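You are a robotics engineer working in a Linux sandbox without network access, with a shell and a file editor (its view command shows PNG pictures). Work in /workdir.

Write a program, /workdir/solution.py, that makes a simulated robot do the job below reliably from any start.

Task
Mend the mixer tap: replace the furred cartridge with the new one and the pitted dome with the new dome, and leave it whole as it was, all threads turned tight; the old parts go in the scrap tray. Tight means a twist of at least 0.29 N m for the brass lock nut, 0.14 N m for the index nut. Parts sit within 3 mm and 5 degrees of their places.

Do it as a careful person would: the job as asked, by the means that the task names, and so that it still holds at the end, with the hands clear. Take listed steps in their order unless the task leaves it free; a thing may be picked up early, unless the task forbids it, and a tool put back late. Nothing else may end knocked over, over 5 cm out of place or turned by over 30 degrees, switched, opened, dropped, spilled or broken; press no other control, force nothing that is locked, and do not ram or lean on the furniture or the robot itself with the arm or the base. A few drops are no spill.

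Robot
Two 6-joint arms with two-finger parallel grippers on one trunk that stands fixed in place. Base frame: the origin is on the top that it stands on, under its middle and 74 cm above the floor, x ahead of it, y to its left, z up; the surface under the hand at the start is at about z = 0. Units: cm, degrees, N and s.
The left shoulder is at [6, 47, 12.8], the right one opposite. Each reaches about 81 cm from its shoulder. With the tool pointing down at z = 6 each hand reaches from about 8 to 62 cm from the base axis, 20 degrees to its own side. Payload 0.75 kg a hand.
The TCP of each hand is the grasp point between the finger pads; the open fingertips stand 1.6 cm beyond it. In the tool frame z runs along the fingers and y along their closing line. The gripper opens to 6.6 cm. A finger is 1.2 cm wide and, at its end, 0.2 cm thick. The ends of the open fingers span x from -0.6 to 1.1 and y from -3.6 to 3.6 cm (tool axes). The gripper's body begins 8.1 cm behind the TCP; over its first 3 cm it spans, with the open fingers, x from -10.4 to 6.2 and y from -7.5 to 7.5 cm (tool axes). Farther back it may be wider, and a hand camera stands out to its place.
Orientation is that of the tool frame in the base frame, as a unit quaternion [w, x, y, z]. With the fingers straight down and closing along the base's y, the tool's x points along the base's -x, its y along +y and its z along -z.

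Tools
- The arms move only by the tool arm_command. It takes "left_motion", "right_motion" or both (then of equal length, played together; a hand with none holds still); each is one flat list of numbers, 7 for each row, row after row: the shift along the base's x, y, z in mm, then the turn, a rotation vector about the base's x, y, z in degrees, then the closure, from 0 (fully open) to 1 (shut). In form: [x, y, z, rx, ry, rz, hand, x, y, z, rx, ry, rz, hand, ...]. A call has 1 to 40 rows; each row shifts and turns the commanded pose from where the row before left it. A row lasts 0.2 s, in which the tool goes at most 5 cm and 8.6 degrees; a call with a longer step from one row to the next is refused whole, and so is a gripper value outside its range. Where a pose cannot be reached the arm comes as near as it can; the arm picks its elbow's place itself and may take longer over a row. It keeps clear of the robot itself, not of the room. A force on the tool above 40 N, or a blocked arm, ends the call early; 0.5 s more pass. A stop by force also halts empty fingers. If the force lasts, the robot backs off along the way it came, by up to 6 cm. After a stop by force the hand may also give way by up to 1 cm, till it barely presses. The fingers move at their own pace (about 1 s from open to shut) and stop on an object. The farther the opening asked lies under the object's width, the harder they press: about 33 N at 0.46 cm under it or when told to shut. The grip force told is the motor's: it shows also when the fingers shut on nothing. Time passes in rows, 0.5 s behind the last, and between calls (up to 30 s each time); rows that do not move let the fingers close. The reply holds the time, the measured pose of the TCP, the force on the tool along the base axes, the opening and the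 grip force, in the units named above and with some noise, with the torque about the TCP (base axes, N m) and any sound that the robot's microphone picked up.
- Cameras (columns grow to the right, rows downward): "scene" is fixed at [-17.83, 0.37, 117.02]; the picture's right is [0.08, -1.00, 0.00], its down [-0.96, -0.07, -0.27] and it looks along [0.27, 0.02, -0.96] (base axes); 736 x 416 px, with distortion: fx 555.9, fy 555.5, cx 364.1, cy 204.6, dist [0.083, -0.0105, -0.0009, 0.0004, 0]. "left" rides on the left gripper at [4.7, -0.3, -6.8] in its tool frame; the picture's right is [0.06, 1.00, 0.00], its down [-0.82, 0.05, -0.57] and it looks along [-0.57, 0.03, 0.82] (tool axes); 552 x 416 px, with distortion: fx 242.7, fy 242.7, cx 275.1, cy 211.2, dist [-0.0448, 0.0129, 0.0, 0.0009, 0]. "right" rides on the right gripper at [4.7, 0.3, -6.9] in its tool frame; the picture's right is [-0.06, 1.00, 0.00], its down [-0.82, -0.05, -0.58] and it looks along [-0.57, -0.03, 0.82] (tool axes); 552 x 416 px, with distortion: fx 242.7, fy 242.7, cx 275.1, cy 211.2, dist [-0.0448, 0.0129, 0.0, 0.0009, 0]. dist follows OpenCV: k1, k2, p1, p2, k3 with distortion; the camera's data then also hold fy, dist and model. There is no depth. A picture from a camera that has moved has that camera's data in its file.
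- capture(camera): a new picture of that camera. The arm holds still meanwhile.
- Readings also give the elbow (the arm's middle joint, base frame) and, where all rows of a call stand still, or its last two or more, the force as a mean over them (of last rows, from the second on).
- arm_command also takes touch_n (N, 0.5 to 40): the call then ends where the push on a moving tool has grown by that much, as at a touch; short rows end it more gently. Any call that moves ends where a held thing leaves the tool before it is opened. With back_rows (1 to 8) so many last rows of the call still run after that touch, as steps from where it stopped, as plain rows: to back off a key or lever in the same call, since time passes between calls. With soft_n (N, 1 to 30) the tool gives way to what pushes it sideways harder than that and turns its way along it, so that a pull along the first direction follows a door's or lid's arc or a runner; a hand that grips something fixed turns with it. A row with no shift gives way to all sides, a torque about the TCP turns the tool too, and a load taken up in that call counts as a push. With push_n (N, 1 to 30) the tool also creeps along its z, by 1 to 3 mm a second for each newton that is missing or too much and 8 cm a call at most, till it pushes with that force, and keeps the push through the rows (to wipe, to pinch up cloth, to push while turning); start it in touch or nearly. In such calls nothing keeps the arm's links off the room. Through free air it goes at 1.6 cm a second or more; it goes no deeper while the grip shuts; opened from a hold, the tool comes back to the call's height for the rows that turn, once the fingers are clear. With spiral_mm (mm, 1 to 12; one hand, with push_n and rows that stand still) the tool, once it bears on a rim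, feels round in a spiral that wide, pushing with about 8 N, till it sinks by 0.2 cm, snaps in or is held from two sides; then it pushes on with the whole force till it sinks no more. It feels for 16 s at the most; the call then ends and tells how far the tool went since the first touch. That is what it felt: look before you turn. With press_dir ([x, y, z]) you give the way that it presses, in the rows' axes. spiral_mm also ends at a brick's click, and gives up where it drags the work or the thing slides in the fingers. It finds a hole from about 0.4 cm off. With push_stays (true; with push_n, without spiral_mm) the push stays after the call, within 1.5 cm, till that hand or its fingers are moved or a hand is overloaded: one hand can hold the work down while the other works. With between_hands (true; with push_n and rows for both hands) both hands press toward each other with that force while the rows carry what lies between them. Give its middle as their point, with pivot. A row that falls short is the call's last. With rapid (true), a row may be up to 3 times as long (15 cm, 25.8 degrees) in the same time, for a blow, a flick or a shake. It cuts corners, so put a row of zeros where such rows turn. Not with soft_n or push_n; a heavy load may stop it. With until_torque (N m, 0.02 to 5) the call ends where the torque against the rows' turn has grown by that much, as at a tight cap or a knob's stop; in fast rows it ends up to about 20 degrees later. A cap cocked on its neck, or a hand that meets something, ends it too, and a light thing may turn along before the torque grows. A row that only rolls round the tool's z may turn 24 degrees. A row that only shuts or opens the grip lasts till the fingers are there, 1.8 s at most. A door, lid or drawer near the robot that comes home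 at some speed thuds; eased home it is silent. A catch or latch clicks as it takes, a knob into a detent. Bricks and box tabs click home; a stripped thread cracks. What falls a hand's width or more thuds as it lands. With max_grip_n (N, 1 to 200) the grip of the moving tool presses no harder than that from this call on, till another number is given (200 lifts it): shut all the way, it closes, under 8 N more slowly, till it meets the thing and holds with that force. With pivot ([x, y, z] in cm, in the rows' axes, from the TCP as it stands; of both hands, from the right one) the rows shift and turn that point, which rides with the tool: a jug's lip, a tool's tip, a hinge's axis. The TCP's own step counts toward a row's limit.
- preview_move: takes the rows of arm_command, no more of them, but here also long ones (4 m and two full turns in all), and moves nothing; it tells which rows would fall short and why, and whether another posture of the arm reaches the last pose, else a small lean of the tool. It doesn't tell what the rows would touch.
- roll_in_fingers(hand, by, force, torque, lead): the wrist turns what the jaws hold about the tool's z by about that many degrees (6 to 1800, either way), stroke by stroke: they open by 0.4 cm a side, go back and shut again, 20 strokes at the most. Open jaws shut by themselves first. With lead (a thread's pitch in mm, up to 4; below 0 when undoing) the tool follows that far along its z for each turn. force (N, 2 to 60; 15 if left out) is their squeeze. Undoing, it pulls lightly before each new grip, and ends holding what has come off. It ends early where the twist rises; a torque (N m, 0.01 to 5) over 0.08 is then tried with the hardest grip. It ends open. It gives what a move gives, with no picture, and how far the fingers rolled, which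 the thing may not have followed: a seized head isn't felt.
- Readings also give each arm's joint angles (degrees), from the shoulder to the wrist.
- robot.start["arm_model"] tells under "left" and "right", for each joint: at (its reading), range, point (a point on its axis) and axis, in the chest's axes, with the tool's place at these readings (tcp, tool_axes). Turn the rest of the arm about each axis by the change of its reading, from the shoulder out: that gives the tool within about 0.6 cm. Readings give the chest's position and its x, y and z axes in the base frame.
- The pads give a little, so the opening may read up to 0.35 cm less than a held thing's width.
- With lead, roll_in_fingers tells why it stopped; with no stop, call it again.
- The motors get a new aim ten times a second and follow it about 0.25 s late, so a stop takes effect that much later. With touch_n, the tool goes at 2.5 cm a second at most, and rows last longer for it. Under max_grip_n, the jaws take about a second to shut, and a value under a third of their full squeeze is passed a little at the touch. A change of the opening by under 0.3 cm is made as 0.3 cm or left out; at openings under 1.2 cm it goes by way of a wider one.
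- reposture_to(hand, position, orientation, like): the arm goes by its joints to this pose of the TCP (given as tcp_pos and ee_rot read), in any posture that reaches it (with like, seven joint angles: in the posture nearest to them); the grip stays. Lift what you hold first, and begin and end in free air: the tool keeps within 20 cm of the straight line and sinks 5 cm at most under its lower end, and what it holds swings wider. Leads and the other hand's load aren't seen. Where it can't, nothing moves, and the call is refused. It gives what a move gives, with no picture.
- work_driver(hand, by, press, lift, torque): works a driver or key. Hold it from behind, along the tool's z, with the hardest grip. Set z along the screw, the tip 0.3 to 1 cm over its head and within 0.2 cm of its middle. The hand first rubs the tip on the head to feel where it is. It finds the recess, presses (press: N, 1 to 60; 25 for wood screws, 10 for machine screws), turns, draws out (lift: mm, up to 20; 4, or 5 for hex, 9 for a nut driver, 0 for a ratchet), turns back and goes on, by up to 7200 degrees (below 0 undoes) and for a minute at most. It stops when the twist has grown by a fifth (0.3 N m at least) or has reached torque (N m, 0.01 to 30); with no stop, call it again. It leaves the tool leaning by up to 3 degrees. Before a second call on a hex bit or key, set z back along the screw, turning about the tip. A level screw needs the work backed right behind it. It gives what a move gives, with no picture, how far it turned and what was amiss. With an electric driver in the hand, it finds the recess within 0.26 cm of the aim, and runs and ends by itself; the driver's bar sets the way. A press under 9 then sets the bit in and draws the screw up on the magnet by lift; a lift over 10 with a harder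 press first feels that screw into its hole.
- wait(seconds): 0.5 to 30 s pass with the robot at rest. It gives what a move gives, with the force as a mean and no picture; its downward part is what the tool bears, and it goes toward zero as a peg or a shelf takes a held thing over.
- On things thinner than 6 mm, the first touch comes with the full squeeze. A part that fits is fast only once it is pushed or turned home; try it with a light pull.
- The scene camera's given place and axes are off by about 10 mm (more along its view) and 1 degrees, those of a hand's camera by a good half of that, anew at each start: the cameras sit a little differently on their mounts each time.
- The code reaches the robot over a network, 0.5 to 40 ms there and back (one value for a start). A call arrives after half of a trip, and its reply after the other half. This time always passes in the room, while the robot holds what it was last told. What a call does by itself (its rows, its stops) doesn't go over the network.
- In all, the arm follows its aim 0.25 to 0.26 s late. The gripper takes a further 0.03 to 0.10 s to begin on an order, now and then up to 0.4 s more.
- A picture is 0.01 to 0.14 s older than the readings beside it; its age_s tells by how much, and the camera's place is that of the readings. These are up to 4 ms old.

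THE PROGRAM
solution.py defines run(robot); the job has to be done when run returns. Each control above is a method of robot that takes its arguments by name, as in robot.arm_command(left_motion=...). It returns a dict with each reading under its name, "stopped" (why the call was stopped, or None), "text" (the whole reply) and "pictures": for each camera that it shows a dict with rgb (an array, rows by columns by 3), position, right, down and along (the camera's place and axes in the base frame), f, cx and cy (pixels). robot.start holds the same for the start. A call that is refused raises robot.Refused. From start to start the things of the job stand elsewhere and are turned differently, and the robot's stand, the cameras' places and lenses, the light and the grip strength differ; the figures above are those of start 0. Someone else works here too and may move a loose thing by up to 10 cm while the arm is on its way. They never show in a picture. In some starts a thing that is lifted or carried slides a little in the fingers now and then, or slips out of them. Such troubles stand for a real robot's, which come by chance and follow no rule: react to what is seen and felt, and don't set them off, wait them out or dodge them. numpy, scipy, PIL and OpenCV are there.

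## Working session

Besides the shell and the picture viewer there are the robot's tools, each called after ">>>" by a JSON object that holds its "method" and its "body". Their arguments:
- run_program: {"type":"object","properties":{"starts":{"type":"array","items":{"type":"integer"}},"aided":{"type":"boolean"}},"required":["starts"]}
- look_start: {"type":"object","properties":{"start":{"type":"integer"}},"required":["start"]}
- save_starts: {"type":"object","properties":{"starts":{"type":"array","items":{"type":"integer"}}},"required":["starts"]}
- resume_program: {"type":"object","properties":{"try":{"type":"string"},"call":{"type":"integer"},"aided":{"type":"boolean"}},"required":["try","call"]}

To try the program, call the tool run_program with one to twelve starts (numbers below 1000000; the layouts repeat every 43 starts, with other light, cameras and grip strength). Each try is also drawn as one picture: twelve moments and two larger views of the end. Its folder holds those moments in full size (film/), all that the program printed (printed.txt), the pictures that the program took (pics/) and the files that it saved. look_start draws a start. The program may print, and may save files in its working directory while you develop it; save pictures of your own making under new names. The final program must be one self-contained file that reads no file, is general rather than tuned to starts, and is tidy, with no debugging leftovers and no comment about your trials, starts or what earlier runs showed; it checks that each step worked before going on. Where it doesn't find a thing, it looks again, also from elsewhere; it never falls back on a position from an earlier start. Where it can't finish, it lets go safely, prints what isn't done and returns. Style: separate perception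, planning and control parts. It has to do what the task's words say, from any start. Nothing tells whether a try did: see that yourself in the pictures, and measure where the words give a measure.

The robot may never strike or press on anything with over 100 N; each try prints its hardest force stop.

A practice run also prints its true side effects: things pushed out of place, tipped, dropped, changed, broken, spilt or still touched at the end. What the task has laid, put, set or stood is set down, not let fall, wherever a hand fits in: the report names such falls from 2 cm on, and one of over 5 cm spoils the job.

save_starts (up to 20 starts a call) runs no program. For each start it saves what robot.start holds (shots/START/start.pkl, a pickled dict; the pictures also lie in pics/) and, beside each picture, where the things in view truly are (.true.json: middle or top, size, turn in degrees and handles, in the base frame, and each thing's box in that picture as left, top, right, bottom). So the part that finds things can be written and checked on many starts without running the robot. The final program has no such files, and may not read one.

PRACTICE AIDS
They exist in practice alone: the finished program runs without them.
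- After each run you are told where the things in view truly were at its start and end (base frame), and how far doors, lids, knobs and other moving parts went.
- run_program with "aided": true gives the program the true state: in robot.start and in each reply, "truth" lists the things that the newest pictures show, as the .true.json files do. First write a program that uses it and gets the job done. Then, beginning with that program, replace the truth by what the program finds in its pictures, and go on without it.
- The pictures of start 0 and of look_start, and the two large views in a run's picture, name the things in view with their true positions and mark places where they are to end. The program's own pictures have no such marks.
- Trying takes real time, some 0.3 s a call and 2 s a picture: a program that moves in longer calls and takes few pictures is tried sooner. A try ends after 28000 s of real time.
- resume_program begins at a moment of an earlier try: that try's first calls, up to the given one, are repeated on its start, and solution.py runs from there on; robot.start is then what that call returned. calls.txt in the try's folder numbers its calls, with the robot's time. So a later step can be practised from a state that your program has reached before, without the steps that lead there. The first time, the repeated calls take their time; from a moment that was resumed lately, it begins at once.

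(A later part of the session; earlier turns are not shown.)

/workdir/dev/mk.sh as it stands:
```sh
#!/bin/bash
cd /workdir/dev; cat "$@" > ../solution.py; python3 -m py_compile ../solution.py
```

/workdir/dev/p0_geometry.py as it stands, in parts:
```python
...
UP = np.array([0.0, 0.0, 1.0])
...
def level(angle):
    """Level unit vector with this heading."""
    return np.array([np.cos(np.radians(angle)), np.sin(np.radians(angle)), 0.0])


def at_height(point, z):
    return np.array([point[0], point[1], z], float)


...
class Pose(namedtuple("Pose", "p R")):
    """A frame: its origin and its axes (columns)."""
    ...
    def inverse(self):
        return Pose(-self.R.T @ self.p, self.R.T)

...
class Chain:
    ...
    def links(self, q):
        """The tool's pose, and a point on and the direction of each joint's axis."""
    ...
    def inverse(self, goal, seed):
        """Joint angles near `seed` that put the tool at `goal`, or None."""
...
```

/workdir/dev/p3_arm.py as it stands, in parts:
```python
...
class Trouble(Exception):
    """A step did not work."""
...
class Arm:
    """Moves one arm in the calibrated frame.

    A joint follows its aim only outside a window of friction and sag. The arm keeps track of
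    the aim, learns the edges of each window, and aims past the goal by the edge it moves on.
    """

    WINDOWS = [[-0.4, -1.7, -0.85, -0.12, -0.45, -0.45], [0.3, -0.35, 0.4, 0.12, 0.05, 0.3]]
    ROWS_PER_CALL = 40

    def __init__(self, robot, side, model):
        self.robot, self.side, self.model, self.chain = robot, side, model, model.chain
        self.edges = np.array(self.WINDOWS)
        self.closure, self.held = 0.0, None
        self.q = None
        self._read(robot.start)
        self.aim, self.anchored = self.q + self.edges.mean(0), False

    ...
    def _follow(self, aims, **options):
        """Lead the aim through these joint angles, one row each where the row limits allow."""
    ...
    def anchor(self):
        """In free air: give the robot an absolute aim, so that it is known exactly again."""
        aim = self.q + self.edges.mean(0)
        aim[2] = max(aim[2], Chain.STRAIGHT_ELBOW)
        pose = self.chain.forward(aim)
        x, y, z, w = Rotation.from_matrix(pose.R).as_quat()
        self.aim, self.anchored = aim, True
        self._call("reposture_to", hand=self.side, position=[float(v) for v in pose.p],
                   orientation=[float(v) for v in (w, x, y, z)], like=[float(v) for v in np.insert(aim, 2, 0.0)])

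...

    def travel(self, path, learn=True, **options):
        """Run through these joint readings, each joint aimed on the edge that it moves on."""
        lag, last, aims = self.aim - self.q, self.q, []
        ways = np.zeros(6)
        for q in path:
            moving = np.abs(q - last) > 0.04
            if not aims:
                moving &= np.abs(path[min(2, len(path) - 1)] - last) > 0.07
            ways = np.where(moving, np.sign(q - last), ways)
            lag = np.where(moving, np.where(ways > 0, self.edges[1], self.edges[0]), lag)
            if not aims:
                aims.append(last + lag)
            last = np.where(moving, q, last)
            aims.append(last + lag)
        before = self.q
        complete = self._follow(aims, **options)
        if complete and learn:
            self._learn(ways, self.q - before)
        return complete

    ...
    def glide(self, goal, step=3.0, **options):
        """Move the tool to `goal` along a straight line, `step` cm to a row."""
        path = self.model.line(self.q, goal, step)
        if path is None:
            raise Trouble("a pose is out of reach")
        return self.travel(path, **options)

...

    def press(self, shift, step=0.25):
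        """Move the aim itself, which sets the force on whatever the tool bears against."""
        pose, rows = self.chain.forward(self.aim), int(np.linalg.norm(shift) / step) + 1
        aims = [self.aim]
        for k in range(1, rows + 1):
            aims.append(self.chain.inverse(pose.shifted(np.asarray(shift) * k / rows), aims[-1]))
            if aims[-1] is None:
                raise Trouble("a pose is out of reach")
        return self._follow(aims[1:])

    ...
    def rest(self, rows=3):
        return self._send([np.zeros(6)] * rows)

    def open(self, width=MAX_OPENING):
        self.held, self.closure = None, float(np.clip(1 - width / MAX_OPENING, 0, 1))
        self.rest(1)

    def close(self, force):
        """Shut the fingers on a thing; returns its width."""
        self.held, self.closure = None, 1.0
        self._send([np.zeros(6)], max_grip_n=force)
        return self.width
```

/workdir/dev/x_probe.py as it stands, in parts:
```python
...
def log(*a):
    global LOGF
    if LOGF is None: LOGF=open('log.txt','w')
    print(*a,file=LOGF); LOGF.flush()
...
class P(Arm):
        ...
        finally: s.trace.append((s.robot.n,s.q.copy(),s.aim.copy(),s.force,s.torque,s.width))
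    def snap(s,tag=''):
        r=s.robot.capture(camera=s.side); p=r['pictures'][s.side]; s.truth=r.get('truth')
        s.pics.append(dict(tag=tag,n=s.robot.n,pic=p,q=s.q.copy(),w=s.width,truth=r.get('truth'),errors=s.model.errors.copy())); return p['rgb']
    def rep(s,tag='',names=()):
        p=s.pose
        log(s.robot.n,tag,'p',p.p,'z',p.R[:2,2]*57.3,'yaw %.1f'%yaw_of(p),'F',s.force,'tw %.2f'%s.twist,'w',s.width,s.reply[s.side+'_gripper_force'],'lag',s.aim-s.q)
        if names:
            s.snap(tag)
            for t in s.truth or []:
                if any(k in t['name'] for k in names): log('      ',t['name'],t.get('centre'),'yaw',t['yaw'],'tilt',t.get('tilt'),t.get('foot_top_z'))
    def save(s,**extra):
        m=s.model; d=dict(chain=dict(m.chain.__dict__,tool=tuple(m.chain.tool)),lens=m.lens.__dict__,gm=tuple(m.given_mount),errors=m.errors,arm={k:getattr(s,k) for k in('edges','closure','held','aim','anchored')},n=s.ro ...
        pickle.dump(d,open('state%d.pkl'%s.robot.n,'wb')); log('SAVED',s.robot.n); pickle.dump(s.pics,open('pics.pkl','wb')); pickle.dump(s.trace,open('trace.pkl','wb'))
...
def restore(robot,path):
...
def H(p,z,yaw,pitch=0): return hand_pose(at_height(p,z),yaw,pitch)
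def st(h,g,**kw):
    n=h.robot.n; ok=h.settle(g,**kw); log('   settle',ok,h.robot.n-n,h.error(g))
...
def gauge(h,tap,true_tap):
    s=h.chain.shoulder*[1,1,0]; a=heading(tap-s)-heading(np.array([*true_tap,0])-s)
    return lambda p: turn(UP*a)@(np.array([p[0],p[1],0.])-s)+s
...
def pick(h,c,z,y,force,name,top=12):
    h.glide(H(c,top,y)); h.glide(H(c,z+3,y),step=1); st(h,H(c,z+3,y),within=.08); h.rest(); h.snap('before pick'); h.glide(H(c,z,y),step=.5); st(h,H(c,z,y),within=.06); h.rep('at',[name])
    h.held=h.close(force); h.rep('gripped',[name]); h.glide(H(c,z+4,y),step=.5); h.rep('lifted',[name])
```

```bash
cd /workdir; dev/L
```

```text
/workdir/runs/020_start0
614 t p [20.   -5.6  15.58] z [0.89 0.52] yaw 33.3 F [-0.1  1.3 -0.6] tw 0.65 w 4.72 31.7 lag [-0.13 -0.69  1.14 -0.07 -1.05  1.29]
617 up p [20.01 -5.52 22.84] z [-0.24 -0.3 ] yaw 72.7 F [-3.6 -7.1 -4. ] tw -0.10 w 6.59 0.1 lag [-0.4  -1.03  0.87  0.09 -1.36 -0.83]
       brass lock nut [19.0, -5.0, 14.7] yaw -62.0 tilt 0 [13.0, 16.3]
619 before down p [20.12 -5.28 21.73] z [-0.06  0.2 ] yaw 73.0 F [0.4 4.2 2.7] tw -0.10 w 6.59 0.1 lag [-0.37 -1.27  1.97  0.09 -1.67 -0.78]
620 before up p [20.04 -5.56 22.78] z [-0.25 -0.37] yaw 73.0 F [-3.2 -7.5 -4.6] tw -0.04 w 6.59 0.1 lag [-0.36 -1.01  0.73  0.11 -1.31 -0.53]
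621 anch p [20.02 -5.45 22.08] z [-0.4  -0.23] yaw 73.4 F [ 2.4 10.2  3.4] tw -0.08 w 6.59 0.0 lag [-0.05 -1.72 -0.07 -0.14 -0.01  0.01]
623 after down p [20.08 -5.55 21.61] z [-0.14 -0.39] yaw 73.4 F [3.5 9.4 3.4] tw 0.00 w 6.59 0.0 lag [-0.06 -1.63 -0.14  0.15 -0.08 -0.07]
624 after up p [19.99 -5.83 22.76] z [-0.32 -0.91] yaw 73.4 F [-1.  -0.7 -4.1] tw 0.05 w 6.59 0.0 lag [-0.06 -1.21 -1.45  0.17  0.24  0.18]
    [70.81 15.78 68.82  4.5  96.83 -6.7 ] [-0.06 -1.26 -1.17  0.17 -0.    0.16] [19.99 -5.83 22.76] [-1.1 -2.1 -3.1]
    [70.81 15.8  68.79  4.5  96.8  -6.7 ] [-0.06 -1.31 -0.91  0.17 -0.18  0.14] [20.   -5.81 22.76] [ 0.3  1.3 -1.4]
    [70.82 15.79 68.8   4.51 96.61 -6.7 ] [-0.07 -1.33 -0.68  0.17 -0.2   0.13] [20.01 -5.75 22.76] [0.3 3.2 0.1]
    [70.81 15.8  68.78  4.51 96.48 -6.7 ] [-0.06 -1.37 -0.43  0.17 -0.28  0.11] [20.03 -5.7  22.76] [ 1.8  1.1 -0.6]
    [70.81 15.8  68.81  4.51 96.21 -6.7 ] [-0.06 -1.39 -0.22  0.17 -0.21  0.09] [20.06 -5.62 22.75] [1.8 5.6 2.4]
    [70.82 15.81 68.79  4.51 96.09 -6.7 ] [-0.07 -1.43  0.03  0.16 -0.29  0.08] [20.07 -5.57 22.75] [2.1 5.8 1.5]
    [70.83 15.79 69.17  4.51 95.58 -6.7 ] [-0.08 -1.44 -0.12  0.15  0.01  0.06] [20.08 -5.51 22.57] [3.9 7.3 3.3]
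    [70.81 15.81 69.48  4.51 95.37 -6.7 ] [-0.06 -1.49 -0.2   0.16  0.02  0.04] [20.09 -5.54 22.39] [3.1 8.1 3.1]
    [70.81 15.8  69.53  4.51 95.24 -6.7 ] [-0.06 -1.5  -0.02  0.16 -0.05  0.03] [20.1  -5.51 22.37] [3.  7.  2.8]
    [70.82 15.8  69.95  4.51 95.06 -6.7 ] [-0.07 -1.53 -0.22  0.15 -0.07  0.01] [20.07 -5.57 22.15] [3.4 8.  3.3]
    [70.81 15.82 70.06  4.51 94.86 -6.7 ] [-0.06 -1.56 -0.11  0.16 -0.07 -0.01] [20.09 -5.54 22.08] [3.2 8.4 4. ]
    [70.82 15.79 70.28  4.51 94.69 -6.7 ] [-0.07 -1.56 -0.1   0.15 -0.1  -0.02] [20.08 -5.55 21.99] [3.2 8.2 2.7]
    [70.81 15.8  70.39  4.5  94.59 -6.7 ] [-0.06 -1.59  0.01  0.16 -0.2  -0.04] [20.09 -5.55 21.92] [2.6 8.1 3.4]
    [70.82 15.79 70.58  4.51 94.39 -6.7 ] [-0.07 -1.6   0.04  0.15 -0.2  -0.05] [20.08 -5.54 21.83] [3.6 7.9 4. ]
    [70.83 15.79 70.7   4.51 94.2  -6.7 ] [-0.08 -1.62  0.15  0.14 -0.22 -0.07] [20.09 -5.51 21.77] [2.9 7.7 4.6]
    [70.81 15.8  70.98  4.51 93.88 -6.7 ] [-0.06 -1.65  0.08  0.15 -0.09 -0.09] [20.1  -5.49 21.61] [2.4 6.9 2.9]
    [70.81 15.8  71.    4.51 93.8  -6.7 ] [-0.06 -1.67  0.28  0.15 -0.21 -0.1 ] [20.12 -5.47 21.6 ] [3.  8.3 2.9]
    [70.85 15.76 71.47  4.52 93.5  -6.7 ] [-0.1  -1.64  0.03  0.13 -0.11 -0.12] [20.07 -5.51 21.39] [1.6 9.  2.7]
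    [70.82 15.8  71.76  4.51 93.27 -6.7 ] [-0.07 -1.7  -0.05  0.14 -0.07 -0.14] [20.09 -5.52 21.21] [2.6 9.2 3.3]
    [70.8  15.82 72.01  4.5  93.1  -6.7 ] [-0.05 -1.73 -0.09  0.15 -0.11 -0.15] [20.1  -5.55 21.06] [3.2 9.1 2.8]
    [70.8  15.8  72.07  4.5  92.98 -6.7 ] [-0.05 -1.73  0.06  0.15 -0.18 -0.17] [20.11 -5.53 21.04] [2.9 8.3 2.9]
    [70.82 15.73 72.58  4.51 92.67 -6.7 ] [-0.07 -1.67 -0.23  0.14 -0.07 -0.18] [20.07 -5.6  20.83] [2.5 9.6 3.5]
    [70.82 15.7  72.62  4.51 92.61 -6.7 ] [-0.07 -1.66 -0.06  0.14 -0.21 -0.2 ] [20.07 -5.59 20.83] [1.9 7.9 1.5]
    [70.82 15.71 72.71  4.51 92.41 -6.7 ] [-0.07 -1.67  0.06  0.14 -0.2  -0.22] [20.08 -5.55 20.78] [2.8 8.8 3. ]
    [70.81 15.71 73.    4.51 92.1  -6.7 ] [-0.06 -1.7  -0.03  0.14 -0.08 -0.23] [20.09 -5.55 20.62] [3.5 7.9 2.5]
651 after steps down p [20.07 -5.55 21.76] z [-0.11 -0.27] yaw 73.4 F [2.7 9.  3. ] tw -0.01 w 6.59 0.0 lag [-0.08 -1.56  0.04  0.14 -0.21 -0.07]
652 after steps up p [19.98 -5.8  22.89] z [-0.28 -0.75] yaw 73.4 F [-1.2 -2.4 -3.5] tw 0.04 w 6.59 0.0 lag [-0.08 -1.17 -1.24  0.17  0.16  0.18]
SAVED 652
```

```bash
cd /workdir; cat > dev/x_run.py <<'E'
def run(robot):
    h,X=restore(robot,'/workdir/runs/020_start0/state652.pkl')
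    tap=X['tap']; rad=73; G=gauge(h,tap,(19,-5))
    def L(tag):
        pose,pts,ax=h.chain.links(h.q); J=np.r_[np.cross(ax,(pose.p-pts)/100).T,ax.T]
        log(h.robot.n,tag,'lag',h.aim-h.q,'tau',-J.T@np.r_[h.force,h.torque],'p',h.pose.p,'z',h.pose.R[:2,2]*57.3,'F',h.force)
    def cyc(tag):
        h.press([0,0,1.5],step=.5); L(tag+' up'); h.press([0,0,-1.5],step=.5); L(tag+' down')
    h.edges=np.array(Arm.WINDOWS)
    h.glide(H(tap,18,rad),step=1); st(h,H(tap,18,rad)); h.glide(H(tap,15.8,rad),step=.5); st(h,H(tap,15.8,rad)); cyc('free'); h.close(30); L('closed')
    for i in range(10): h.press([0,0,-.2]); h.rest(); L('press')
    for i in range(10): h.press([0,0,.2]); h.rest(); L('back')
    h.open(); cyc('free'); h.close(30)
    h.press([0,0,-2]); L('press2'); h.rest(); L('rest'); h.press([0,0,2]); L('back2'); h.open(); cyc('free')
E
dev/mk.sh p0_geometry.py p3_arm.py x_probe.py x_run.py
```

```text
(no output)
```

>>> {"method": "resume_program", "body": {"try": "runs/020_start0", "call": 652, "aided": true}}

```text
start 0: the program ran to its end; ended at 749 s after 70 calls; force stops 0; side effects: none; picture: runs/021_start0/film.png
truly, at the start (base frame, cm): new cartridge middle [7.4, -9.0, 5.0], turned -125.0 degrees; new dome middle [33.2, -14.1, 2.2], turned -94.0 degrees; tap lever middle [17.3, -2.0, 19.0], turned -150.0 degrees; index nut middle [19.0, -5.0, 20.5], turned -150.0 degrees; pitted dome middle [19.0, -5.0, 15.1], turned -150.0 degrees; mixer scrap top [26.5, -38.0, 0.4], turned -91.0 degrees; tap leaflet middle [41.9, 30.2, 13.3], turned -86.0 degrees; scrap tray middle [26.5, -38.0, 1.3], turned -91.0 degrees; large float middle [0.0, -29.0, 1.3], turned -79.0 degrees
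truly, at the end (base frame, cm): new cartridge middle [19.0, -5.1, 15.6], turned -44.0 degrees; new dome middle [33.2, -14.1, 2.2], turned -94.0 degrees; brass lock nut middle [19.0, -5.0, 14.7], turned -62.0 degrees; tap lever middle [41.4, -20.6, 1.7], turned 180.0 degrees; index nut middle [27.6, -23.1, 0.8], turned 66.0 degrees; furred cartridge middle [23.7, -37.8, 5.4], turned 167.0 degrees; pitted dome middle [29.0, -37.8, 2.6], turned 174.0 degrees; tap leaflet middle [41.9, 30.2, 13.3], turned -86.0 degrees; large float middle [0.0, -29.0, 1.3], turned -79.0 degrees; scrap tray middle [26.5, -38.0, 1.3], turned -91.0 degrees
```

```bash
cd /workdir; dev/L
```

```text
/workdir/runs/021_start0
   settle True 7 [-0.02 -0.03  0.11]
   settle False 8 [ 0.1  -0.12 -0.16]
670 free up lag [ 0.23 -1.77 -0.98  0.2  -0.16  0.32] tau [-0.18 -1.52 -1.29  0.08 -0.13  0.11] p [19.94 -5.29 17.3 ] z [-0.24  0.33] F [-0.5 -1.  -3.8]
671 free down lag [ 0.21 -1.57  0.26  0.02 -0.18  0.07] tau [0.28 0.58 2.24 0.07 1.35 0.  ] p [19.99 -4.87 16.61] z [0.02 1.73] F [2.7 6.7 2.2]
672 closed lag [ 0.45 -1.57  0.05  0.24 -0.09 -0.03] tau [ 0.75  0.2   1.58  0.38  1.11 -0.02] p [20.22 -5.01 16.5 ] z [0.19 1.54] F [3.2 4.8 1. ]
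674 press lag [ 0.45 -1.42  0.21  0.24 -0.24  0.04] tau [0.6  1.25 2.9  0.25 1.47 0.02] p [20.22 -5.01 16.5 ] z [0.24 1.7 ] F [3.7 7.2 3.9]
676 press lag [ 0.45 -1.2   0.27  0.25 -0.27  0.01] tau [ 0.57  1.98  3.28  0.29  1.39 -0.03] p [20.22 -5.02 16.5 ] z [0.32 1.92] F [3.4 6.8 5.5]
678 press lag [ 0.45 -1.    0.36  0.25 -0.34 -0.02] tau [ 0.54  2.49  3.48  0.16  1.25 -0.06] p [20.22 -5.02 16.5 ] z [0.39 2.13] F [3.1 6.3 6.7]
680 press lag [ 0.45 -0.78  0.41  0.26 -0.33 -0.06] tau [ 0.33  3.44  3.89  0.16  1.1  -0.04] p [20.22 -5.02 16.5 ] z [0.48 2.39] F [2.4 5.5 8.7]
682 press lag [ 0.45 -0.57  0.49  0.26 -0.41 -0.09] tau [ 0.35  3.97  3.81  0.12  0.71 -0.06] p [20.22 -5.02 16.5 ] z [0.55 2.59] F [1.9 3.9 9.9]
684 press lag [ 0.45 -0.3   0.47  0.27 -0.33 -0.12] tau [ 0.41  4.78  4.34  0.12  0.68 -0.06] p [20.21 -5.03 16.5 ] z [0.65 2.9 ] F [ 2.   3.7 11.8]
686 press lag [ 0.45 -0.16  0.64  0.27 -0.51 -0.15] tau [ 0.16  5.23  4.44  0.05  0.55 -0.07] p [20.21 -5.02 16.5 ] z [0.7  3.03] F [ 1.2  3.1 12.7]
688 press lag [ 0.45  0.09  0.64  0.28 -0.49 -0.19] tau [ 0.08  6.11  4.81 -0.09  0.35 -0.09] p [20.21 -5.03 16.49] z [0.79 3.28] F [ 0.7  2.3 14.7]
690 press lag [ 0.45  0.32  0.68  0.28 -0.51 -0.22] tau [ 0.57  7.09  5.05  0.12  0.04 -0.11] p [20.21 -5.04 16.49] z [0.87 3.52] F [ 1.2  0.3 16.8]
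692 press lag [ 0.45  0.59  0.67  0.29 -0.48 -0.25] tau [ 0.34  7.63  5.49 -0.01  0.07 -0.06] p [20.21 -5.04 16.49] z [0.96 3.79] F [ 0.9  0.6 18.1]
694 back lag [ 0.45  0.53  0.37  0.28 -0.12 -0.22] tau [ 0.54  6.17  3.64  0.19 -0.42 -0.09] p [20.21 -5.04 16.49] z [0.96 3.79] F [ 0.2 -2.7 14. ]
696 back lag [ 0.45  0.47  0.07  0.28  0.24 -0.19] tau [ 0.41  5.23  2.94  0.16 -0.49 -0.05] p [20.21 -5.04 16.49] z [0.96 3.79] F [ 0.  -2.8 11.9]
698 back lag [ 0.45  0.35 -0.14  0.27  0.48 -0.15] tau [ 0.43  3.08  1.17  0.2  -0.58 -0.02] p [20.21 -5.04 16.49] z [0.93 3.7 ] F [-0.3 -4.   6.4]
700 back lag [ 0.45  0.16 -0.24  0.27  0.57 -0.12] tau [ 0.19  2.3   0.89  0.2  -0.37  0.  ] p [20.21 -5.04 16.49] z [0.87 3.52] F [-0.5 -2.9  4.6]
702 back lag [ 0.45 -0.02 -0.36  0.26  0.69 -0.09] tau [ 0.39  1.78  0.65  0.13 -0.24  0.02] p [20.21 -5.03 16.49] z [0.81 3.35] F [ 0.1 -2.7  3.3]
704 back lag [ 0.45 -0.2  -0.47  0.26  0.78 -0.06] tau [ 0.57  0.1  -0.3   0.24 -0.09  0.06] p [20.21 -5.04 16.49] z [0.74 3.16] F [ 0.8 -2.1 -0.5]
706 back lag [ 0.45 -0.44 -0.52  0.25  0.81 -0.02] tau [0.88 0.51 0.19 0.26 0.08 0.01] p [20.21 -5.02 16.48] z [0.66 2.92] F [ 1.6 -1.5  0.5]
708 back lag [ 0.45 -0.57 -0.7   0.24  0.99  0.01] tau [0.52 0.45 0.17 0.07 0.14 0.05] p [20.21 -5.03 16.49] z [0.62 2.8 ] F [ 0.9 -1.3  0.2]
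710 back lag [ 0.45 -0.8  -0.75  0.24  0.99  0.04] tau [ 0.4   0.43 -0.14  0.29 -0.09 -0.  ] p [20.22 -5.03 16.48] z [0.53 2.53] F [ 0.2 -2.2  0.1]
712 back lag [ 0.45 -0.89 -0.98  0.24  1.23  0.07] tau [ 0.07 -0.89 -0.79 -0.09  0.11  0.05] p [20.22 -5.03 16.49] z [0.5  2.45] F [-0.1 -1.1 -2.9]
714 free up lag [ 0.25 -1.05 -1.04  0.11 -0.16  0.32] tau [ 0.11 -1.06 -2.07  0.2  -1.    0.1 ] p [19.9  -5.38 17.82] z [-0.11  0.98] F [-1.1 -5.2 -3.2]
715 free down lag [ 0.24 -0.91  0.09  0.13 -0.38  0.07] tau [0.7  0.85 1.57 0.3  0.67 0.02] p [19.99 -5.08 17.02] z [0.21 1.96] F [2.7 3.2 2.6]
717 press2 lag [ 0.33  0.93  1.1   0.48 -1.31 -0.25] tau [ 0.8  10.02  6.04  0.11 -0.81 -0.12] p [20.14 -5.17 16.97] z [1.11 3.67] F [ 0.5 -3.8 23.4]
718 rest lag [ 0.33  0.92  1.1   0.48 -1.3  -0.25] tau [ 0.57  9.1   5.43  0.04 -0.77 -0.14] p [20.14 -5.17 16.96] z [1.1  3.66] F [ 0.  -3.5 21.2]
719 back2 lag [ 0.33 -0.39 -0.8   0.43  0.71  0.07] tau [ 0.51  0.11 -0.77  0.38 -0.45  0.08] p [20.14 -5.15 16.96] z [0.73 2.55] F [ 0.2 -3.8 -0.7]
721 free up lag [ 0.27 -0.59 -1.8   0.02  0.49  0.32] tau [ 0.23 -1.22 -2.19  0.3  -1.    0.11] p [19.84 -5.48 17.78] z [-0.08  1.34] F [-0.8 -5.3 -3.6]
722 free down lag [ 0.25 -0.4  -0.31  0.04  0.01  0.07] tau [0.08 1.24 1.3  0.05 0.29 0.04] p [19.94 -5.13 17.21] z [0.29 2.47] F [0.8 1.6 3.2]
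```

```bash
cd /workdir; python3 - <<'E'
p='/workdir/dev/p3_arm.py'; s=open(p).read()
s=s.replace('''    WINDOWS = [[-0.4, -1.7, -0.85, -0.12, -0.45, -0.45], [0.3, -0.35, 0.4, 0.12, 0.05, 0.3]]
''','''    WINDOWS = [[-0.3, -1.7, -1.1, -0.12, -0.25, -0.4], [0.25, -0.5, 0.1, 0.12, 0.1, 0.35]]
    GIVE = np.array([0.18, 0.18, 0.17, 2.0, 2.0, 2.0])  # degrees for each N m
''')
s=s.replace('''        aim = self.q + self.edges.mean(0)
        aim[2]''','''        self.edges = np.array(self.WINDOWS)
        self.edges[:, 1] += 0.03 * (45 - np.linalg.norm((self.pose.p - self.chain.shoulder)[:2]))
        aim = self.q + self.edges.mean(0)
        aim[2]''')
s=s.replace('''    def travel(self, path, learn=True, **options):
        """Run through these joint readings, each joint aimed on the edge that it moves on."""
        lag, last, aims = self.aim - self.q, self.q, []
''','''    def travel(self, path, learn=True, **options):
        """Run through these joint readings, each joint aimed on the edge that it moves on."""
        lag, last, aims = self.aim - self.q, self.q, []
''')
s=s.replace('''    def press(self, shift''','''    def lean(self, goal, force):
        """Aim at `goal` while the tool also presses down with about `force` (below 0: pulls up)."""
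        q = self.chain.inverse(goal, self.q + self.model.offsets)
        if q is None:
            raise Trouble("a pose is out of reach")
        pose, points, axes = self.chain.links(q)
        torques = np.cross(axes, (pose.p - points) / 100) @ (-UP * force)
        q -= self.model.offsets
        way = np.clip((q - self.q) / 0.1 + torques / 2, -1, 1)
        lag = self.edges.mean(0) + way * (self.edges[1] - self.edges[0]) / 2
        return self._follow([(self.aim + q + lag + self.GIVE * torques) / 2, q + lag + self.GIVE * torques])

    def slide(self, goal, limit, step=0.3):
        """Go straight down or up to `goal`, with at most `limit` N; returns how far it fell short."""
        way = np.sign(goal.p[2] - self.pose.p[2])
        force = 0.0
        for _ in range(60):
            z = self.pose.p[2]
            left = (goal.p[2] - z) * way
            if left < 0.05:
                break
            ahead = min(step, left)
            self.lean(Pose(at_height(goal.p, z + way * ahead), goal.R), -way * force)
            gone = (self.pose.p[2] - z) * way
            if gone < 0.15 * ahead + 0.01 and (-way * self.force[2] - 3.0 > limit or force > 1.6 * limit):
                break
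            force = max(0.0, force + np.clip(3.0 * (1 - gone / ahead), -8.0, 0.25 * limit + 0.5))
        return (goal.p[2] - self.pose.p[2]) * way

    def relax(self):
        """Stop pressing or pulling."""
        self._follow([(self.aim + self.q + self.edges.mean(0)) / 2, self.q + self.edges.mean(0)])

    def press(self, shift''')
open(p,'w').write(s)
p='/workdir/dev/x_probe.py'; s=open(p).read()
s=s.replace('''    def snap(s''','''    def lean(s,goal,force):
        r=Arm.lean(s,goal,force); log('      lean',s.robot.n,'f %.1f'%force,'p',s.pose.p,'z',s.pose.R[:2,2]*57.3,'F',s.force); return r
    def snap(s''')
open(p,'w').write(s)
E
cat > dev/x_run.py <<'E'
def run(robot):
    h,X=restore(robot,'/workdir/runs/020_start0/state652.pkl')
    tap=X['tap']; rad=73; G=gauge(h,tap,(19,-5))
    h.glide(H(tap,24,rad)); h.anchor()
    c=G((33.2,-14.1)); y=45
    h.glide(H(c,24,y)); pick(h,c,3.1,y,20,'new dome'); h.glide(H(c,24.5,y)); h.glide(H(tap,24.5,rad)); st(h,H(tap,24.3,rad),within=.1); h.rep('over',['new dome'])
    h.glide(H(tap,20.2,rad),step=1); st(h,H(tap,20.2,rad),point=(0,0,3)); h.rep('over',['new dome']); h.save(**X)
    log(h.slide(H(tap,15.5,rad),4)); h.rep('end',['new dome']); h.relax(); h.open(); h.glide(H(tap,24,rad),step=1); h.rep('let go',['new dome']); h.anchor(); h.save(**X)
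    c=G((41.4,-20.6))-level(88.5)*3.45; y=88.5
    h.glide(H(c,24,y)); pick(h,c,2.0,y,25,'lever'); h.glide(H(c,24.5,y)); y=118.5; h.glide(H(tap,24.5,y)); st(h,H(tap,24.3,y),within=.1); h.rep('over',['lever'])
    h.glide(H(tap,23,y),step=.5); st(h,H(tap,23,y),point=(0,0,2)); h.rep('over',['lever']); h.save(**X)
    log(h.slide(H(tap,18.8,y),24)); h.rep('end',['lever']); h.relax(); h.rep('relaxed',['lever']); h.open(); h.glide(H(tap,24,y),step=1); h.rep('let go',['lever']); h.anchor(); h.save(**X)
E
dev/mk.sh p0_geometry.py p3_arm.py x_probe.py x_run.py
```

```text
(no output)
```

>>> {"method": "resume_program", "body": {"try": "runs/020_start0", "call": 652, "aided": true}}

```text
start 0: the program ran to its end; ended at 766 s after 90 calls; force stops 0; side effects: none; picture: runs/022_start0/film.png
truly, at the start (base frame, cm): new cartridge middle [7.4, -9.0, 5.0], turned -125.0 degrees; new dome middle [33.2, -14.1, 2.2], turned -94.0 degrees; tap lever middle [17.3, -2.0, 19.0], turned -150.0 degrees; index nut middle [19.0, -5.0, 20.5], turned -150.0 degrees; pitted dome middle [19.0, -5.0, 15.1], turned -150.0 degrees; mixer scrap top [26.5, -38.0, 0.4], turned -91.0 degrees; tap leaflet middle [41.9, 30.2, 13.3], turned -86.0 degrees; scrap tray middle [26.5, -38.0, 1.3], turned -91.0 degrees; large float middle [0.0, -29.0, 1.3], turned -79.0 degrees
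truly, at the end (base frame, cm): new cartridge middle [19.0, -5.1, 15.6], turned -44.0 degrees; new dome middle [19.0, -5.1, 15.1], turned -66.0 degrees; tap lever middle [17.3, -2.0, 19.1], turned -152.0 degrees; index nut middle [27.6, -23.1, 0.8], turned 66.0 degrees; furred cartridge middle [23.7, -37.8, 5.4], turned 167.0 degrees; pitted dome middle [29.0, -37.8, 2.6], turned 174.0 degrees; tap leaflet middle [41.9, 30.2, 13.3], turned -86.0 degrees; large float middle [0.0, -29.0, 1.3], turned -79.0 degrees; scrap tray middle [26.5, -38.0, 1.3], turned -91.0 degrees
```

```bash
cd /workdir; dev/L | cut -c1-140; dev/M 20 5 .7
```

```text
/workdir/runs/022_start0
   settle True 1 [0.02 0.04 0.09]
   settle True 1 [ 0.04 -0.04  0.17]
662 at p [ 34.03 -14.79   2.93] z [0.01 0.04] yaw 45.2 F [0.4 0.  1.2] tw 0.09 w 6.59 0.2 lag [ 0.23 -0.46 -0.   -0.3  -0.08  0.49]
       new dome [33.2, -14.1, 2.2] yaw -94.0 tilt 0 [0.0, 4.4]
664 gripped p [ 34.12 -14.91   2.87] z [ 0.21 -0.27] yaw 45.2 F [1.3 0.7 2.9] tw 0.07 w 5.33 19.3 lag [ 0.26 -0.54 -0.01  0.11 -0.1   0.29]
       new dome [33.3, -14.2, 2.2] yaw -94.0 tilt 0 [0.0, 4.4]
666 lifted p [ 34.06 -14.91   6.98] z [ 0.16 -0.09] yaw 45.2 F [ 0.4 -1.5 -5.1] tw -0.10 w 5.33 19.7 lag [ 0.28 -1.63 -1.26  0.09  0.21 -0.1
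       new dome [33.2, -14.2, 6.3] yaw -94.0 tilt 0 [4.1, 8.5]
   settle True 1 [-0.04 -0.04 -0.23]
670 over p [20.08 -5.53 24.53] z [ 0.27 -0.42] yaw 73.0 F [-3.3 -9.1 -4.9] tw -0.07 w 5.33 19.0 lag [ 0.14 -0.51 -0.91 -0.14 -0.33 -0.28]
       new dome [19.0, -5.1, 23.8] yaw -66.0 tilt 0 [21.6, 26.1]
   settle True 4 [-0.    0.05 -0.01]
676 over p [20.05 -5.62 20.21] z [0.01 0.34] yaw 72.8 F [2.2 6.9 1.6] tw 0.09 w 5.33 19.3 lag [-0.19 -1.59 -0.23  0.31 -0.14  0.3 ]
       new dome [19.0, -5.2, 19.5] yaw -66.0 tilt 1 [17.3, 21.7]
SAVED 677
      lean 678 f 0.0 p [20.17 -5.62 19.88] z [ 0.21 -0.03] F [0.3 1.  2.4]
      lean 679 f 0.0 p [20.05 -5.63 19.46] z [-0.07 -0.16] F [2.  2.8 2.4]
      lean 680 f 0.0 p [20.05 -5.65 19.25] z [-0.09 -0.22] F [0.8 4.2 2.6]
      lean 681 f 0.9 p [20.07 -5.56 18.69] z [0.02 0.11] F [1.8 4.8 2.8]
      lean 682 f 0.0 p [20.05 -5.57 18.35] z [0.02 0.12] F [0.3 1.5 2.2]
      lean 683 f 0.0 p [20.02 -5.56 17.86] z [-0.09  0.12] F [0.8 1.  3.7]
      lean 684 f 0.0 p [20.1  -5.55 17.44] z [ 0.08 -0.  ] F [0.6 4.  3. ]
      lean 685 f 0.0 p [20.03 -5.55 17.19] z [-0.13 -0.  ] F [2.2 4.8 3.2]
      lean 686 f 0.5 p [20.02 -5.57 16.92] z [-0.1   0.08] F [-0.2  1.9  1.9]
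      lean 687 f 0.8 p [20.05 -5.56 16.31] z [-0.08 -0.15] F [-0.1 -0.4  1.2]
      lean 688 f 0.0 p [20.06 -5.57 16.04] z [-0.06 -0.12] F [2.3 7.3 2.7]
      lean 689 f 0.3 p [20.06 -5.57 15.8 ] z [-0.01  0.03] F [0.9 5.5 5.2]
      lean 690 f 0.9 p [20.05 -5.55 15.77] z [0.06 0.15] F [0.  1.1 9.6]
0.2710738428558237
690 end p [20.05 -5.55 15.77] z [0.06 0.15] yaw 73.0 F [0.  1.1 9.6] tw -0.01 w 5.33 19.3 lag [ 0.04 -0.11  0.46  0.02 -0.44  0.15]
       new dome [19.0, -5.1, 15.1] yaw -66.0 tilt 0 [12.9, 17.3]
694 let go p [20.02 -5.61 23.94] z [-0.07 -0.11] yaw 73.0 F [-3.8 -8.8 -4. ] tw -0.02 w 6.59 0.0 lag [-0.01 -0.29 -1.23  0.02  0.13  0.12]
       new dome [19.0, -5.1, 15.1] yaw -66.0 tilt 0 [12.9, 17.3]
SAVED 696
   settle True 2 [ 0.01 -0.05  0.17]
   settle True 0 [-0.03 -0.02  0.18]
704 at p [ 42.03 -24.98   1.82] z [0.17 0.03] yaw 88.8 F [0.5 1.3 3.8] tw -0.06 w 6.59 0.1 lag [-0.23 -0.31 -0.22  0.04  0.15 -0.13]
       tap lever [41.4, -20.6, 1.7] yaw 180.0 tilt 0 [0.0, 3.3]
706 gripped p [ 41.97 -25.     1.66] z [-0.11 -0.05] yaw 89.0 F [0.5 1.  4.2] tw 0.04 w 4.36 22.4 lag [-0.21 -0.52 -0.21 -0.05  0.06  0.07]
       tap lever [41.4, -20.5, 1.7] yaw 179.0 tilt 0 [0.0, 3.3]
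708 lifted p [ 42.07 -25.06   5.73] z [-0.1  -0.27] yaw 88.4 F [-1.4 -0.7 -5.5] tw 0.11 w 4.36 22.3 lag [-0.16 -1.92 -0.97  0.17 -0.02  0.17
       tap lever [41.5, -20.6, 5.7] yaw 179.0 tilt 0 [4.1, 7.4]
   settle True 2 [ 0.02 -0.    0.06]
713 over p [20.02 -5.57 24.24] z [-0.14 -0.4 ] yaw -241.5 F [1.6 3.1 1.8] tw 0.04 w 4.36 23.2 lag [ 0.13 -0.52 -0.12  0.04  0.15  0.22]
       tap lever [17.3, -1.9, 24.1] yaw -151.0 tilt 0 [22.4, 25.8]
   settle True 2 [-0.    0.04 -0.07]
717 over p [20.04 -5.61 23.07] z [0.08 0.05] yaw -241.5 F [2.9 9.  2.5] tw 0.03 w 4.36 22.7 lag [ 0.15 -1.69 -0.21  0.1  -0.16  0.22]
       tap lever [17.3, -2.0, 23.0] yaw -151.0 tilt 0 [21.3, 24.7]
SAVED 718
      lean 719 f 0.0 p [20.03 -5.62 22.66] z [ 0.03 -0.2 ] F [0.7 2.  0.7]
      lean 720 f 0.0 p [20.04 -5.67 22.09] z [-0.01 -0.37] F [3.1 8.9 2.4]
      lean 721 f 0.0 p [20.06 -5.68 21.67] z [ 0.12 -0.26] F [3.5 9.7 1.3]
      lean 722 f 0.0 p [20.07 -5.64 21.26] z [ 0.13 -0.21] F [1.  3.9 1.1]
      lean 723 f 0.0 p [20.1  -5.6  20.92] z [ 0.19 -0.07] F [1.3 5.5 1.9]
      lean 724 f 0.0 p [20.06 -5.69 20.37] z [ 0.09 -0.36] F [2.7 6.8 1.9]
      lean 725 f 0.0 p [20.05 -5.64 20.02] z [ 0.1  -0.27] F [1.7 5.1 1.5]
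      lean 726 f 0.0 p [20.04 -5.71 19.53] z [ 0.05 -0.47] F [2.2 6.9 0.9]
      lean 727 f 0.0 p [20.05 -5.67 19.19] z [ 0.1  -0.32] F [2.5 8.9 4.9]
      lean 728 f 0.0 p [20.05 -5.67 19.17] z [0.33 0.37] F [2.3 5.7 7.8]
      lean 729 f 2.8 p [20.04 -5.65 19.18] z [-0.01  0.01] F [-2.8 -7.2  3.3]
      lean 730 f 5.9 p [20.06 -5.65 19.17] z [0.03 0.11] F [ 0.7  3.1 15.6]
      lean 731 f 8.8 p [20.07 -5.65 19.16] z [0.1  0.06] F [-0.4 -4.2 13.5]
      lean 732 f 11.7 p [20.07 -5.65 19.16] z [0.15 0.19] F [-0.6  1.2 19.7]
      lean 733 f 14.7 p [20.06 -5.65 19.15] z [0.14 0.17] F [ 1.   1.7 19.4]
      lean 734 f 17.6 p [20.06 -5.64 19.03] z [0.12 0.13] F [-0.2 -0.7 19.3]
      lean 735 f 19.4 p [20.04 -5.62 18.76] z [-0.04 -0.05] F [ 0.3  2.5 19.7]
-0.042977631740097166
735 end p [20.04 -5.62 18.76] z [-0.04 -0.05] yaw -241.5 F [ 0.3  2.5 19.7] tw -0.03 w 4.36 22.8 lag [ 0.02  1.33  0.94  0.02 -0.16  0.01]
       tap lever [17.4, -2.0, 19.1] yaw -152.0 tilt 0 [17.4, 20.8]
737 relaxed p [20.03 -5.65 18.79] z [-0.08 -0.17] yaw -241.5 F [-1.1 -4.5 -3.7] tw 0.02 w 4.36 22.5 lag [-0.03 -1.07 -0.56  0.04 -0.28 -0.01
       tap lever [17.3, -2.0, 19.1] yaw -152.0 tilt 0 [17.4, 20.8]
740 let go p [20.11 -5.49 24.03] z [0.03 0.13] yaw -241.5 F [-3.3 -8.3 -5.1] tw 0.05 w 6.59 0.0 lag [-0.01 -0.35 -1.16  0.01  0.03 -0.01]
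       tap lever [17.3, -2.0, 19.1] yaw -152.0 tilt 0 [17.4, 20.8]
SAVED 742
```

View /workdir/view/b.png

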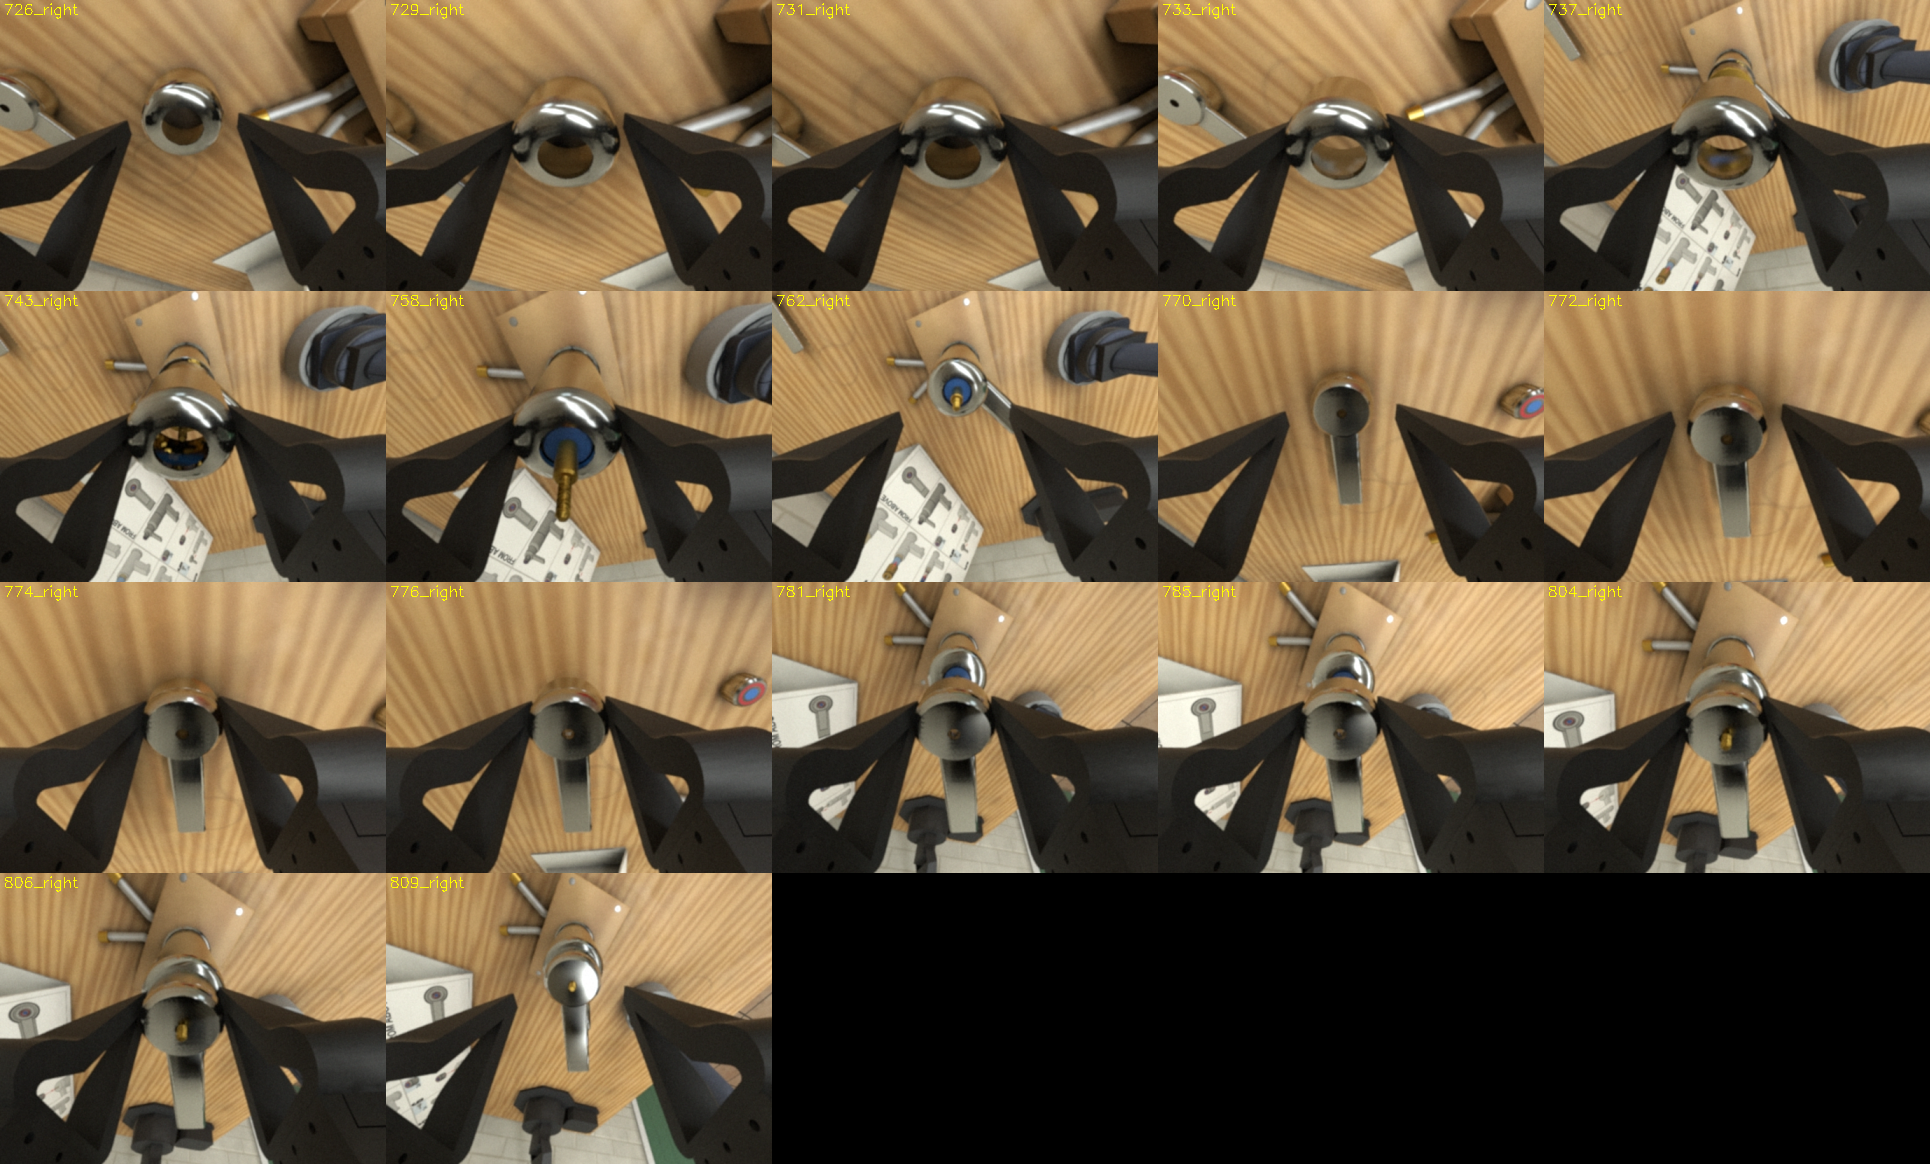

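```bash
cd /workdir; cat > dev/x_run.py <<'E'
def run(robot):
    h,X=restore(robot,'/workdir/runs/022_start0/state742.pkl')
    tap=X['tap']; rad=73; y=118.5
    h.glide(H(tap,19.3,y),step=.5); st(h,H(tap,19.3,y),within=.06); h.close(60); h.rep('gripped',['lever'])
    log(h.slide(H(tap,20,y),20,step=.15)); h.rep('pulled',['lever'])
    log(h.slide(H(tap,18.3,y),35,step=.15)); h.rep('pushed',['lever']); h.relax()
    log(h.slide(H(tap,19.8,y),20,step=.15)); h.rep('pulled',['lever'])
E
dev/mk.sh p0_geometry.py p3_arm.py x_probe.py x_run.py; grep -n "pull" runs/011_start0/log.txt | cut -c1-200 | tail -14;  grep -n -A1 "TEXT\|lever" runs/011_start0/log.txt | cut -c1-200 | tail -24
```

```text
32:148 pull t 169.1 p [20.02 -5.54 19.28] z [-0.   -0.01 -1.  ] yaw -239.9 F [-2.2, -5.6, -7.0] T [0.36, -0.14, 0.11] w 4.36 18.8 lag [ 0.18 -0.8  -0.9   0.16  0.13  0.22]
33:149 pull t 169.8 p [20.02 -5.52 19.31] z [-0.01 -0.02 -1.  ] yaw -239.9 F [-2.7, -7.7, -12.6] T [0.31, -0.1, 0.17] w 4.36 19.5 lag [ 0.17 -1.41 -0.92  0.16 -0.05  0.29]
34:150 pull t 170.5 p [20.03 -5.51 19.31] z [-0.01 -0.03 -1.  ] yaw -239.9 F [-1.7, -7.2, -16.5] T [0.35, -0.03, 0.21] w 4.36 19.4 lag [ 0.19 -1.7  -1.45  0.16  0.37  0.4 ]
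37:152 pull t 171.2 p [20.08 -5.49 20.07] z [-0.01 -0.03 -1.  ] yaw -240.2 F [-0.9, -2.3, -5.1] T [0.1, -0.07, 0.12] w 4.36 18.9 lag [ 0.19 -1.8  -0.81  0.26 -0.28  0.19]
38:153 pull t 171.9 p [20.07 -5.46 20.77] z [-0.01 -0.03 -1.  ] yaw -240.3 F [-1.1, -2.7, -5.2] T [0.04, -0.04, 0.02] w 4.36 19.1 lag [ 0.17 -1.72 -0.53  0.27 -0.53  0.15]
39:154 pull t 172.6 p [20.08 -5.42 21.35] z [-0.01 -0.02 -1.  ] yaw -240.4 F [-0.8, -1.7, -6.0] T [0.04, -0.06, 0.04] w 4.36 19.4 lag [ 0.16 -1.55 -0.62  0.28 -0.31  0.13]
41:156 pull t 173.4 p [20.09 -5.45 21.91] z [-0.01 -0.02 -1.  ] yaw -240.4 F [-0.1, -3.5, -5.0] T [0.05, -0.09, 0.05] w 4.36 19.0 lag [ 0.19 -1.52 -0.56  0.28 -0.52  0.23]
42:157 pull t 174.1 p [20.07 -5.43 22.48] z [-0.01 -0.02 -1.  ] yaw -240.5 F [-1.1, -3.3, -5.5] T [0.07, -0.04, 0.06] w 4.36 18.9 lag [ 0.15 -1.45 -0.53  0.29 -0.52  0.17]
43:158 pull t 174.8 p [20.08 -5.47 23.08] z [-0.01 -0.02 -1.  ] yaw -240.6 F [-1.0, -3.7, -5.3] T [0.06, -0.09, 0.09] w 4.36 18.9 lag [ 0.18 -1.2  -0.7   0.3  -0.4   0.19]
45:160 pull t 175.5 p [20.05 -5.46 23.78] z [-0.01 -0.02 -1.  ] yaw -240.7 F [-0.4, -5.7, -5.9] T [0.08, -0.06, 0.08] w 4.36 19.5 lag [ 0.15 -1.13 -0.44  0.31 -0.63  0.14]
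1:   TEXT ['taken']
2-101 lifted t 125.5 p [19.99 -5.49 25.33] z [ 0.01  0.02 -1.  ] yaw -168.4 F [-3.1, -8.9, -5.1] T [0.08, -0.09, -0.03] w 2.3 10.2 lag [ 0.17 -0.4  -0.9   0.25  0.09 -0.17]
--
21:128 over lever t 151.0 p [20.04 -5.56 24.39] z [-0.   -0.01 -1.  ] yaw -240.0 F [-3.5, -8.5, -4.7] T [0.06, -0.08, -0.11] w 6.59 0.1 lag [ 0.18 -0.32 -0.52 -0.06 -0.49 -0.51]
22-       new cartridge [7.4, -9.0, 5.0] [3.5, 3.5, 10.0] yaw -125.0 tilt 0 [0.0, 10.0]
23:       tap lever [17.3, -2.0, 19.0] [4.4, 11.2, 3.3] yaw -150.0 tilt 0 [17.3, 20.7]
24-       furred cartridge [19.0, -5.0, 15.6] [3.5, 3.5, 10.0] yaw -150.0 tilt 0 [10.6, 20.6]
--
27:144 at lever t 166.6 p [19.88 -5.62 19.27] z [-0.01 -0.   -1.  ] yaw -239.8 F [-2.2, -6.8, -3.4] T [0.06, -0.1, 0.0] w 6.59 0.1 lag [ 0.13 -0.48 -0.44 -0.04 -0.55  0.2 ]
28:       tap lever [17.3, -2.0, 19.0] [4.4, 11.2, 3.3] yaw -150.0 tilt 0 [17.3, 20.7]
29-146 gripped t 168.3 p [20.02 -5.54 19.27] z [-0. -0. -1.] yaw -239.9 F [-1.6, -5.2, -0.2] T [0.22, -0.1, 0.08] w 4.36 19.4 lag [ 0.18 -0.59 -0.28  0.16 -0.41  0.15]
30:       tap lever [17.3, -2.0, 19.0] [4.4, 11.2, 3.3] yaw -150.0 tilt 0 [17.3, 20.7]
31-SAVED 147
--
35:       tap lever [17.3, -2.0, 19.0] [4.4, 11.2, 3.3] yaw -150.0 tilt 0 [17.3, 20.7]
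36:   TEXT ['heard: pop']
37-152 pull t 171.2 p [20.08 -5.49 20.07] z [-0.01 -0.03 -1.  ] yaw -240.2 F [-0.9, -2.3, -5.1] T [0.1, -0.07, 0.12] w 4.36 18.9 lag [ 0.19 -1.8  -0.81  0.26 -0.28  0.19]
--
40:       tap lever [17.4, -1.9, 20.8] [4.4, 11.2, 3.3] yaw -150.0 tilt 1 [19.1, 22.5]
41-156 pull t 173.4 p [20.09 -5.45 21.91] z [-0.01 -0.02 -1.  ] yaw -240.4 F [-0.1, -3.5, -5.0] T [0.05, -0.09, 0.05] w 4.36 19.0 lag [ 0.19 -1.52 -0.56  0.28 -0.52  0.23]
--
44:       tap lever [17.3, -1.9, 22.5] [4.4, 11.2, 3.3] yaw -150.0 tilt 1 [20.8, 24.2]
45-160 pull t 175.5 p [20.05 -5.46 23.78] z [-0.01 -0.02 -1.  ] yaw -240.7 F [-0.4, -5.7, -5.9] T [0.08, -0.06, 0.08] w 4.36 19.5 lag [ 0.15 -1.13 -0.44  0.31 -0.63  0.14]
```

>>> {"method": "resume_program", "body": {"try": "runs/022_start0", "call": 742, "aided": true}}

```text
start 0: the program ran to its end; ended at 801 s after 40 calls; force stops 0; side effects: mixer lever is still touched; picture: runs/023_start0/film.png
truly, at the start (base frame, cm): new cartridge middle [7.4, -9.0, 5.0], turned -125.0 degrees; new dome middle [33.2, -14.1, 2.2], turned -94.0 degrees; tap lever middle [17.3, -2.0, 19.0], turned -150.0 degrees; index nut middle [19.0, -5.0, 20.5], turned -150.0 degrees; pitted dome middle [19.0, -5.0, 15.1], turned -150.0 degrees; mixer scrap top [26.5, -38.0, 0.4], turned -91.0 degrees; tap leaflet middle [41.9, 30.2, 13.3], turned -86.0 degrees; scrap tray middle [26.5, -38.0, 1.3], turned -91.0 degrees; large float middle [0.0, -29.0, 1.3], turned -79.0 degrees
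truly, at the end (base frame, cm): new cartridge middle [19.0, -5.1, 15.6], turned -44.0 degrees; new dome middle [19.0, -5.1, 15.1], turned -70.0 degrees; tap lever middle [17.3, -2.0, 20.1], turned -151.0 degrees; index nut middle [27.6, -23.1, 0.8], turned 66.0 degrees; furred cartridge middle [23.7, -37.8, 5.4], turned 167.0 degrees; pitted dome middle [29.0, -37.8, 2.6], turned 174.0 degrees; tap leaflet middle [41.9, 30.2, 13.3], turned -86.0 degrees; large float middle [0.0, -29.0, 1.3], turned -79.0 degrees; scrap tray middle [26.5, -38.0, 1.3], turned -91.0 degrees
```

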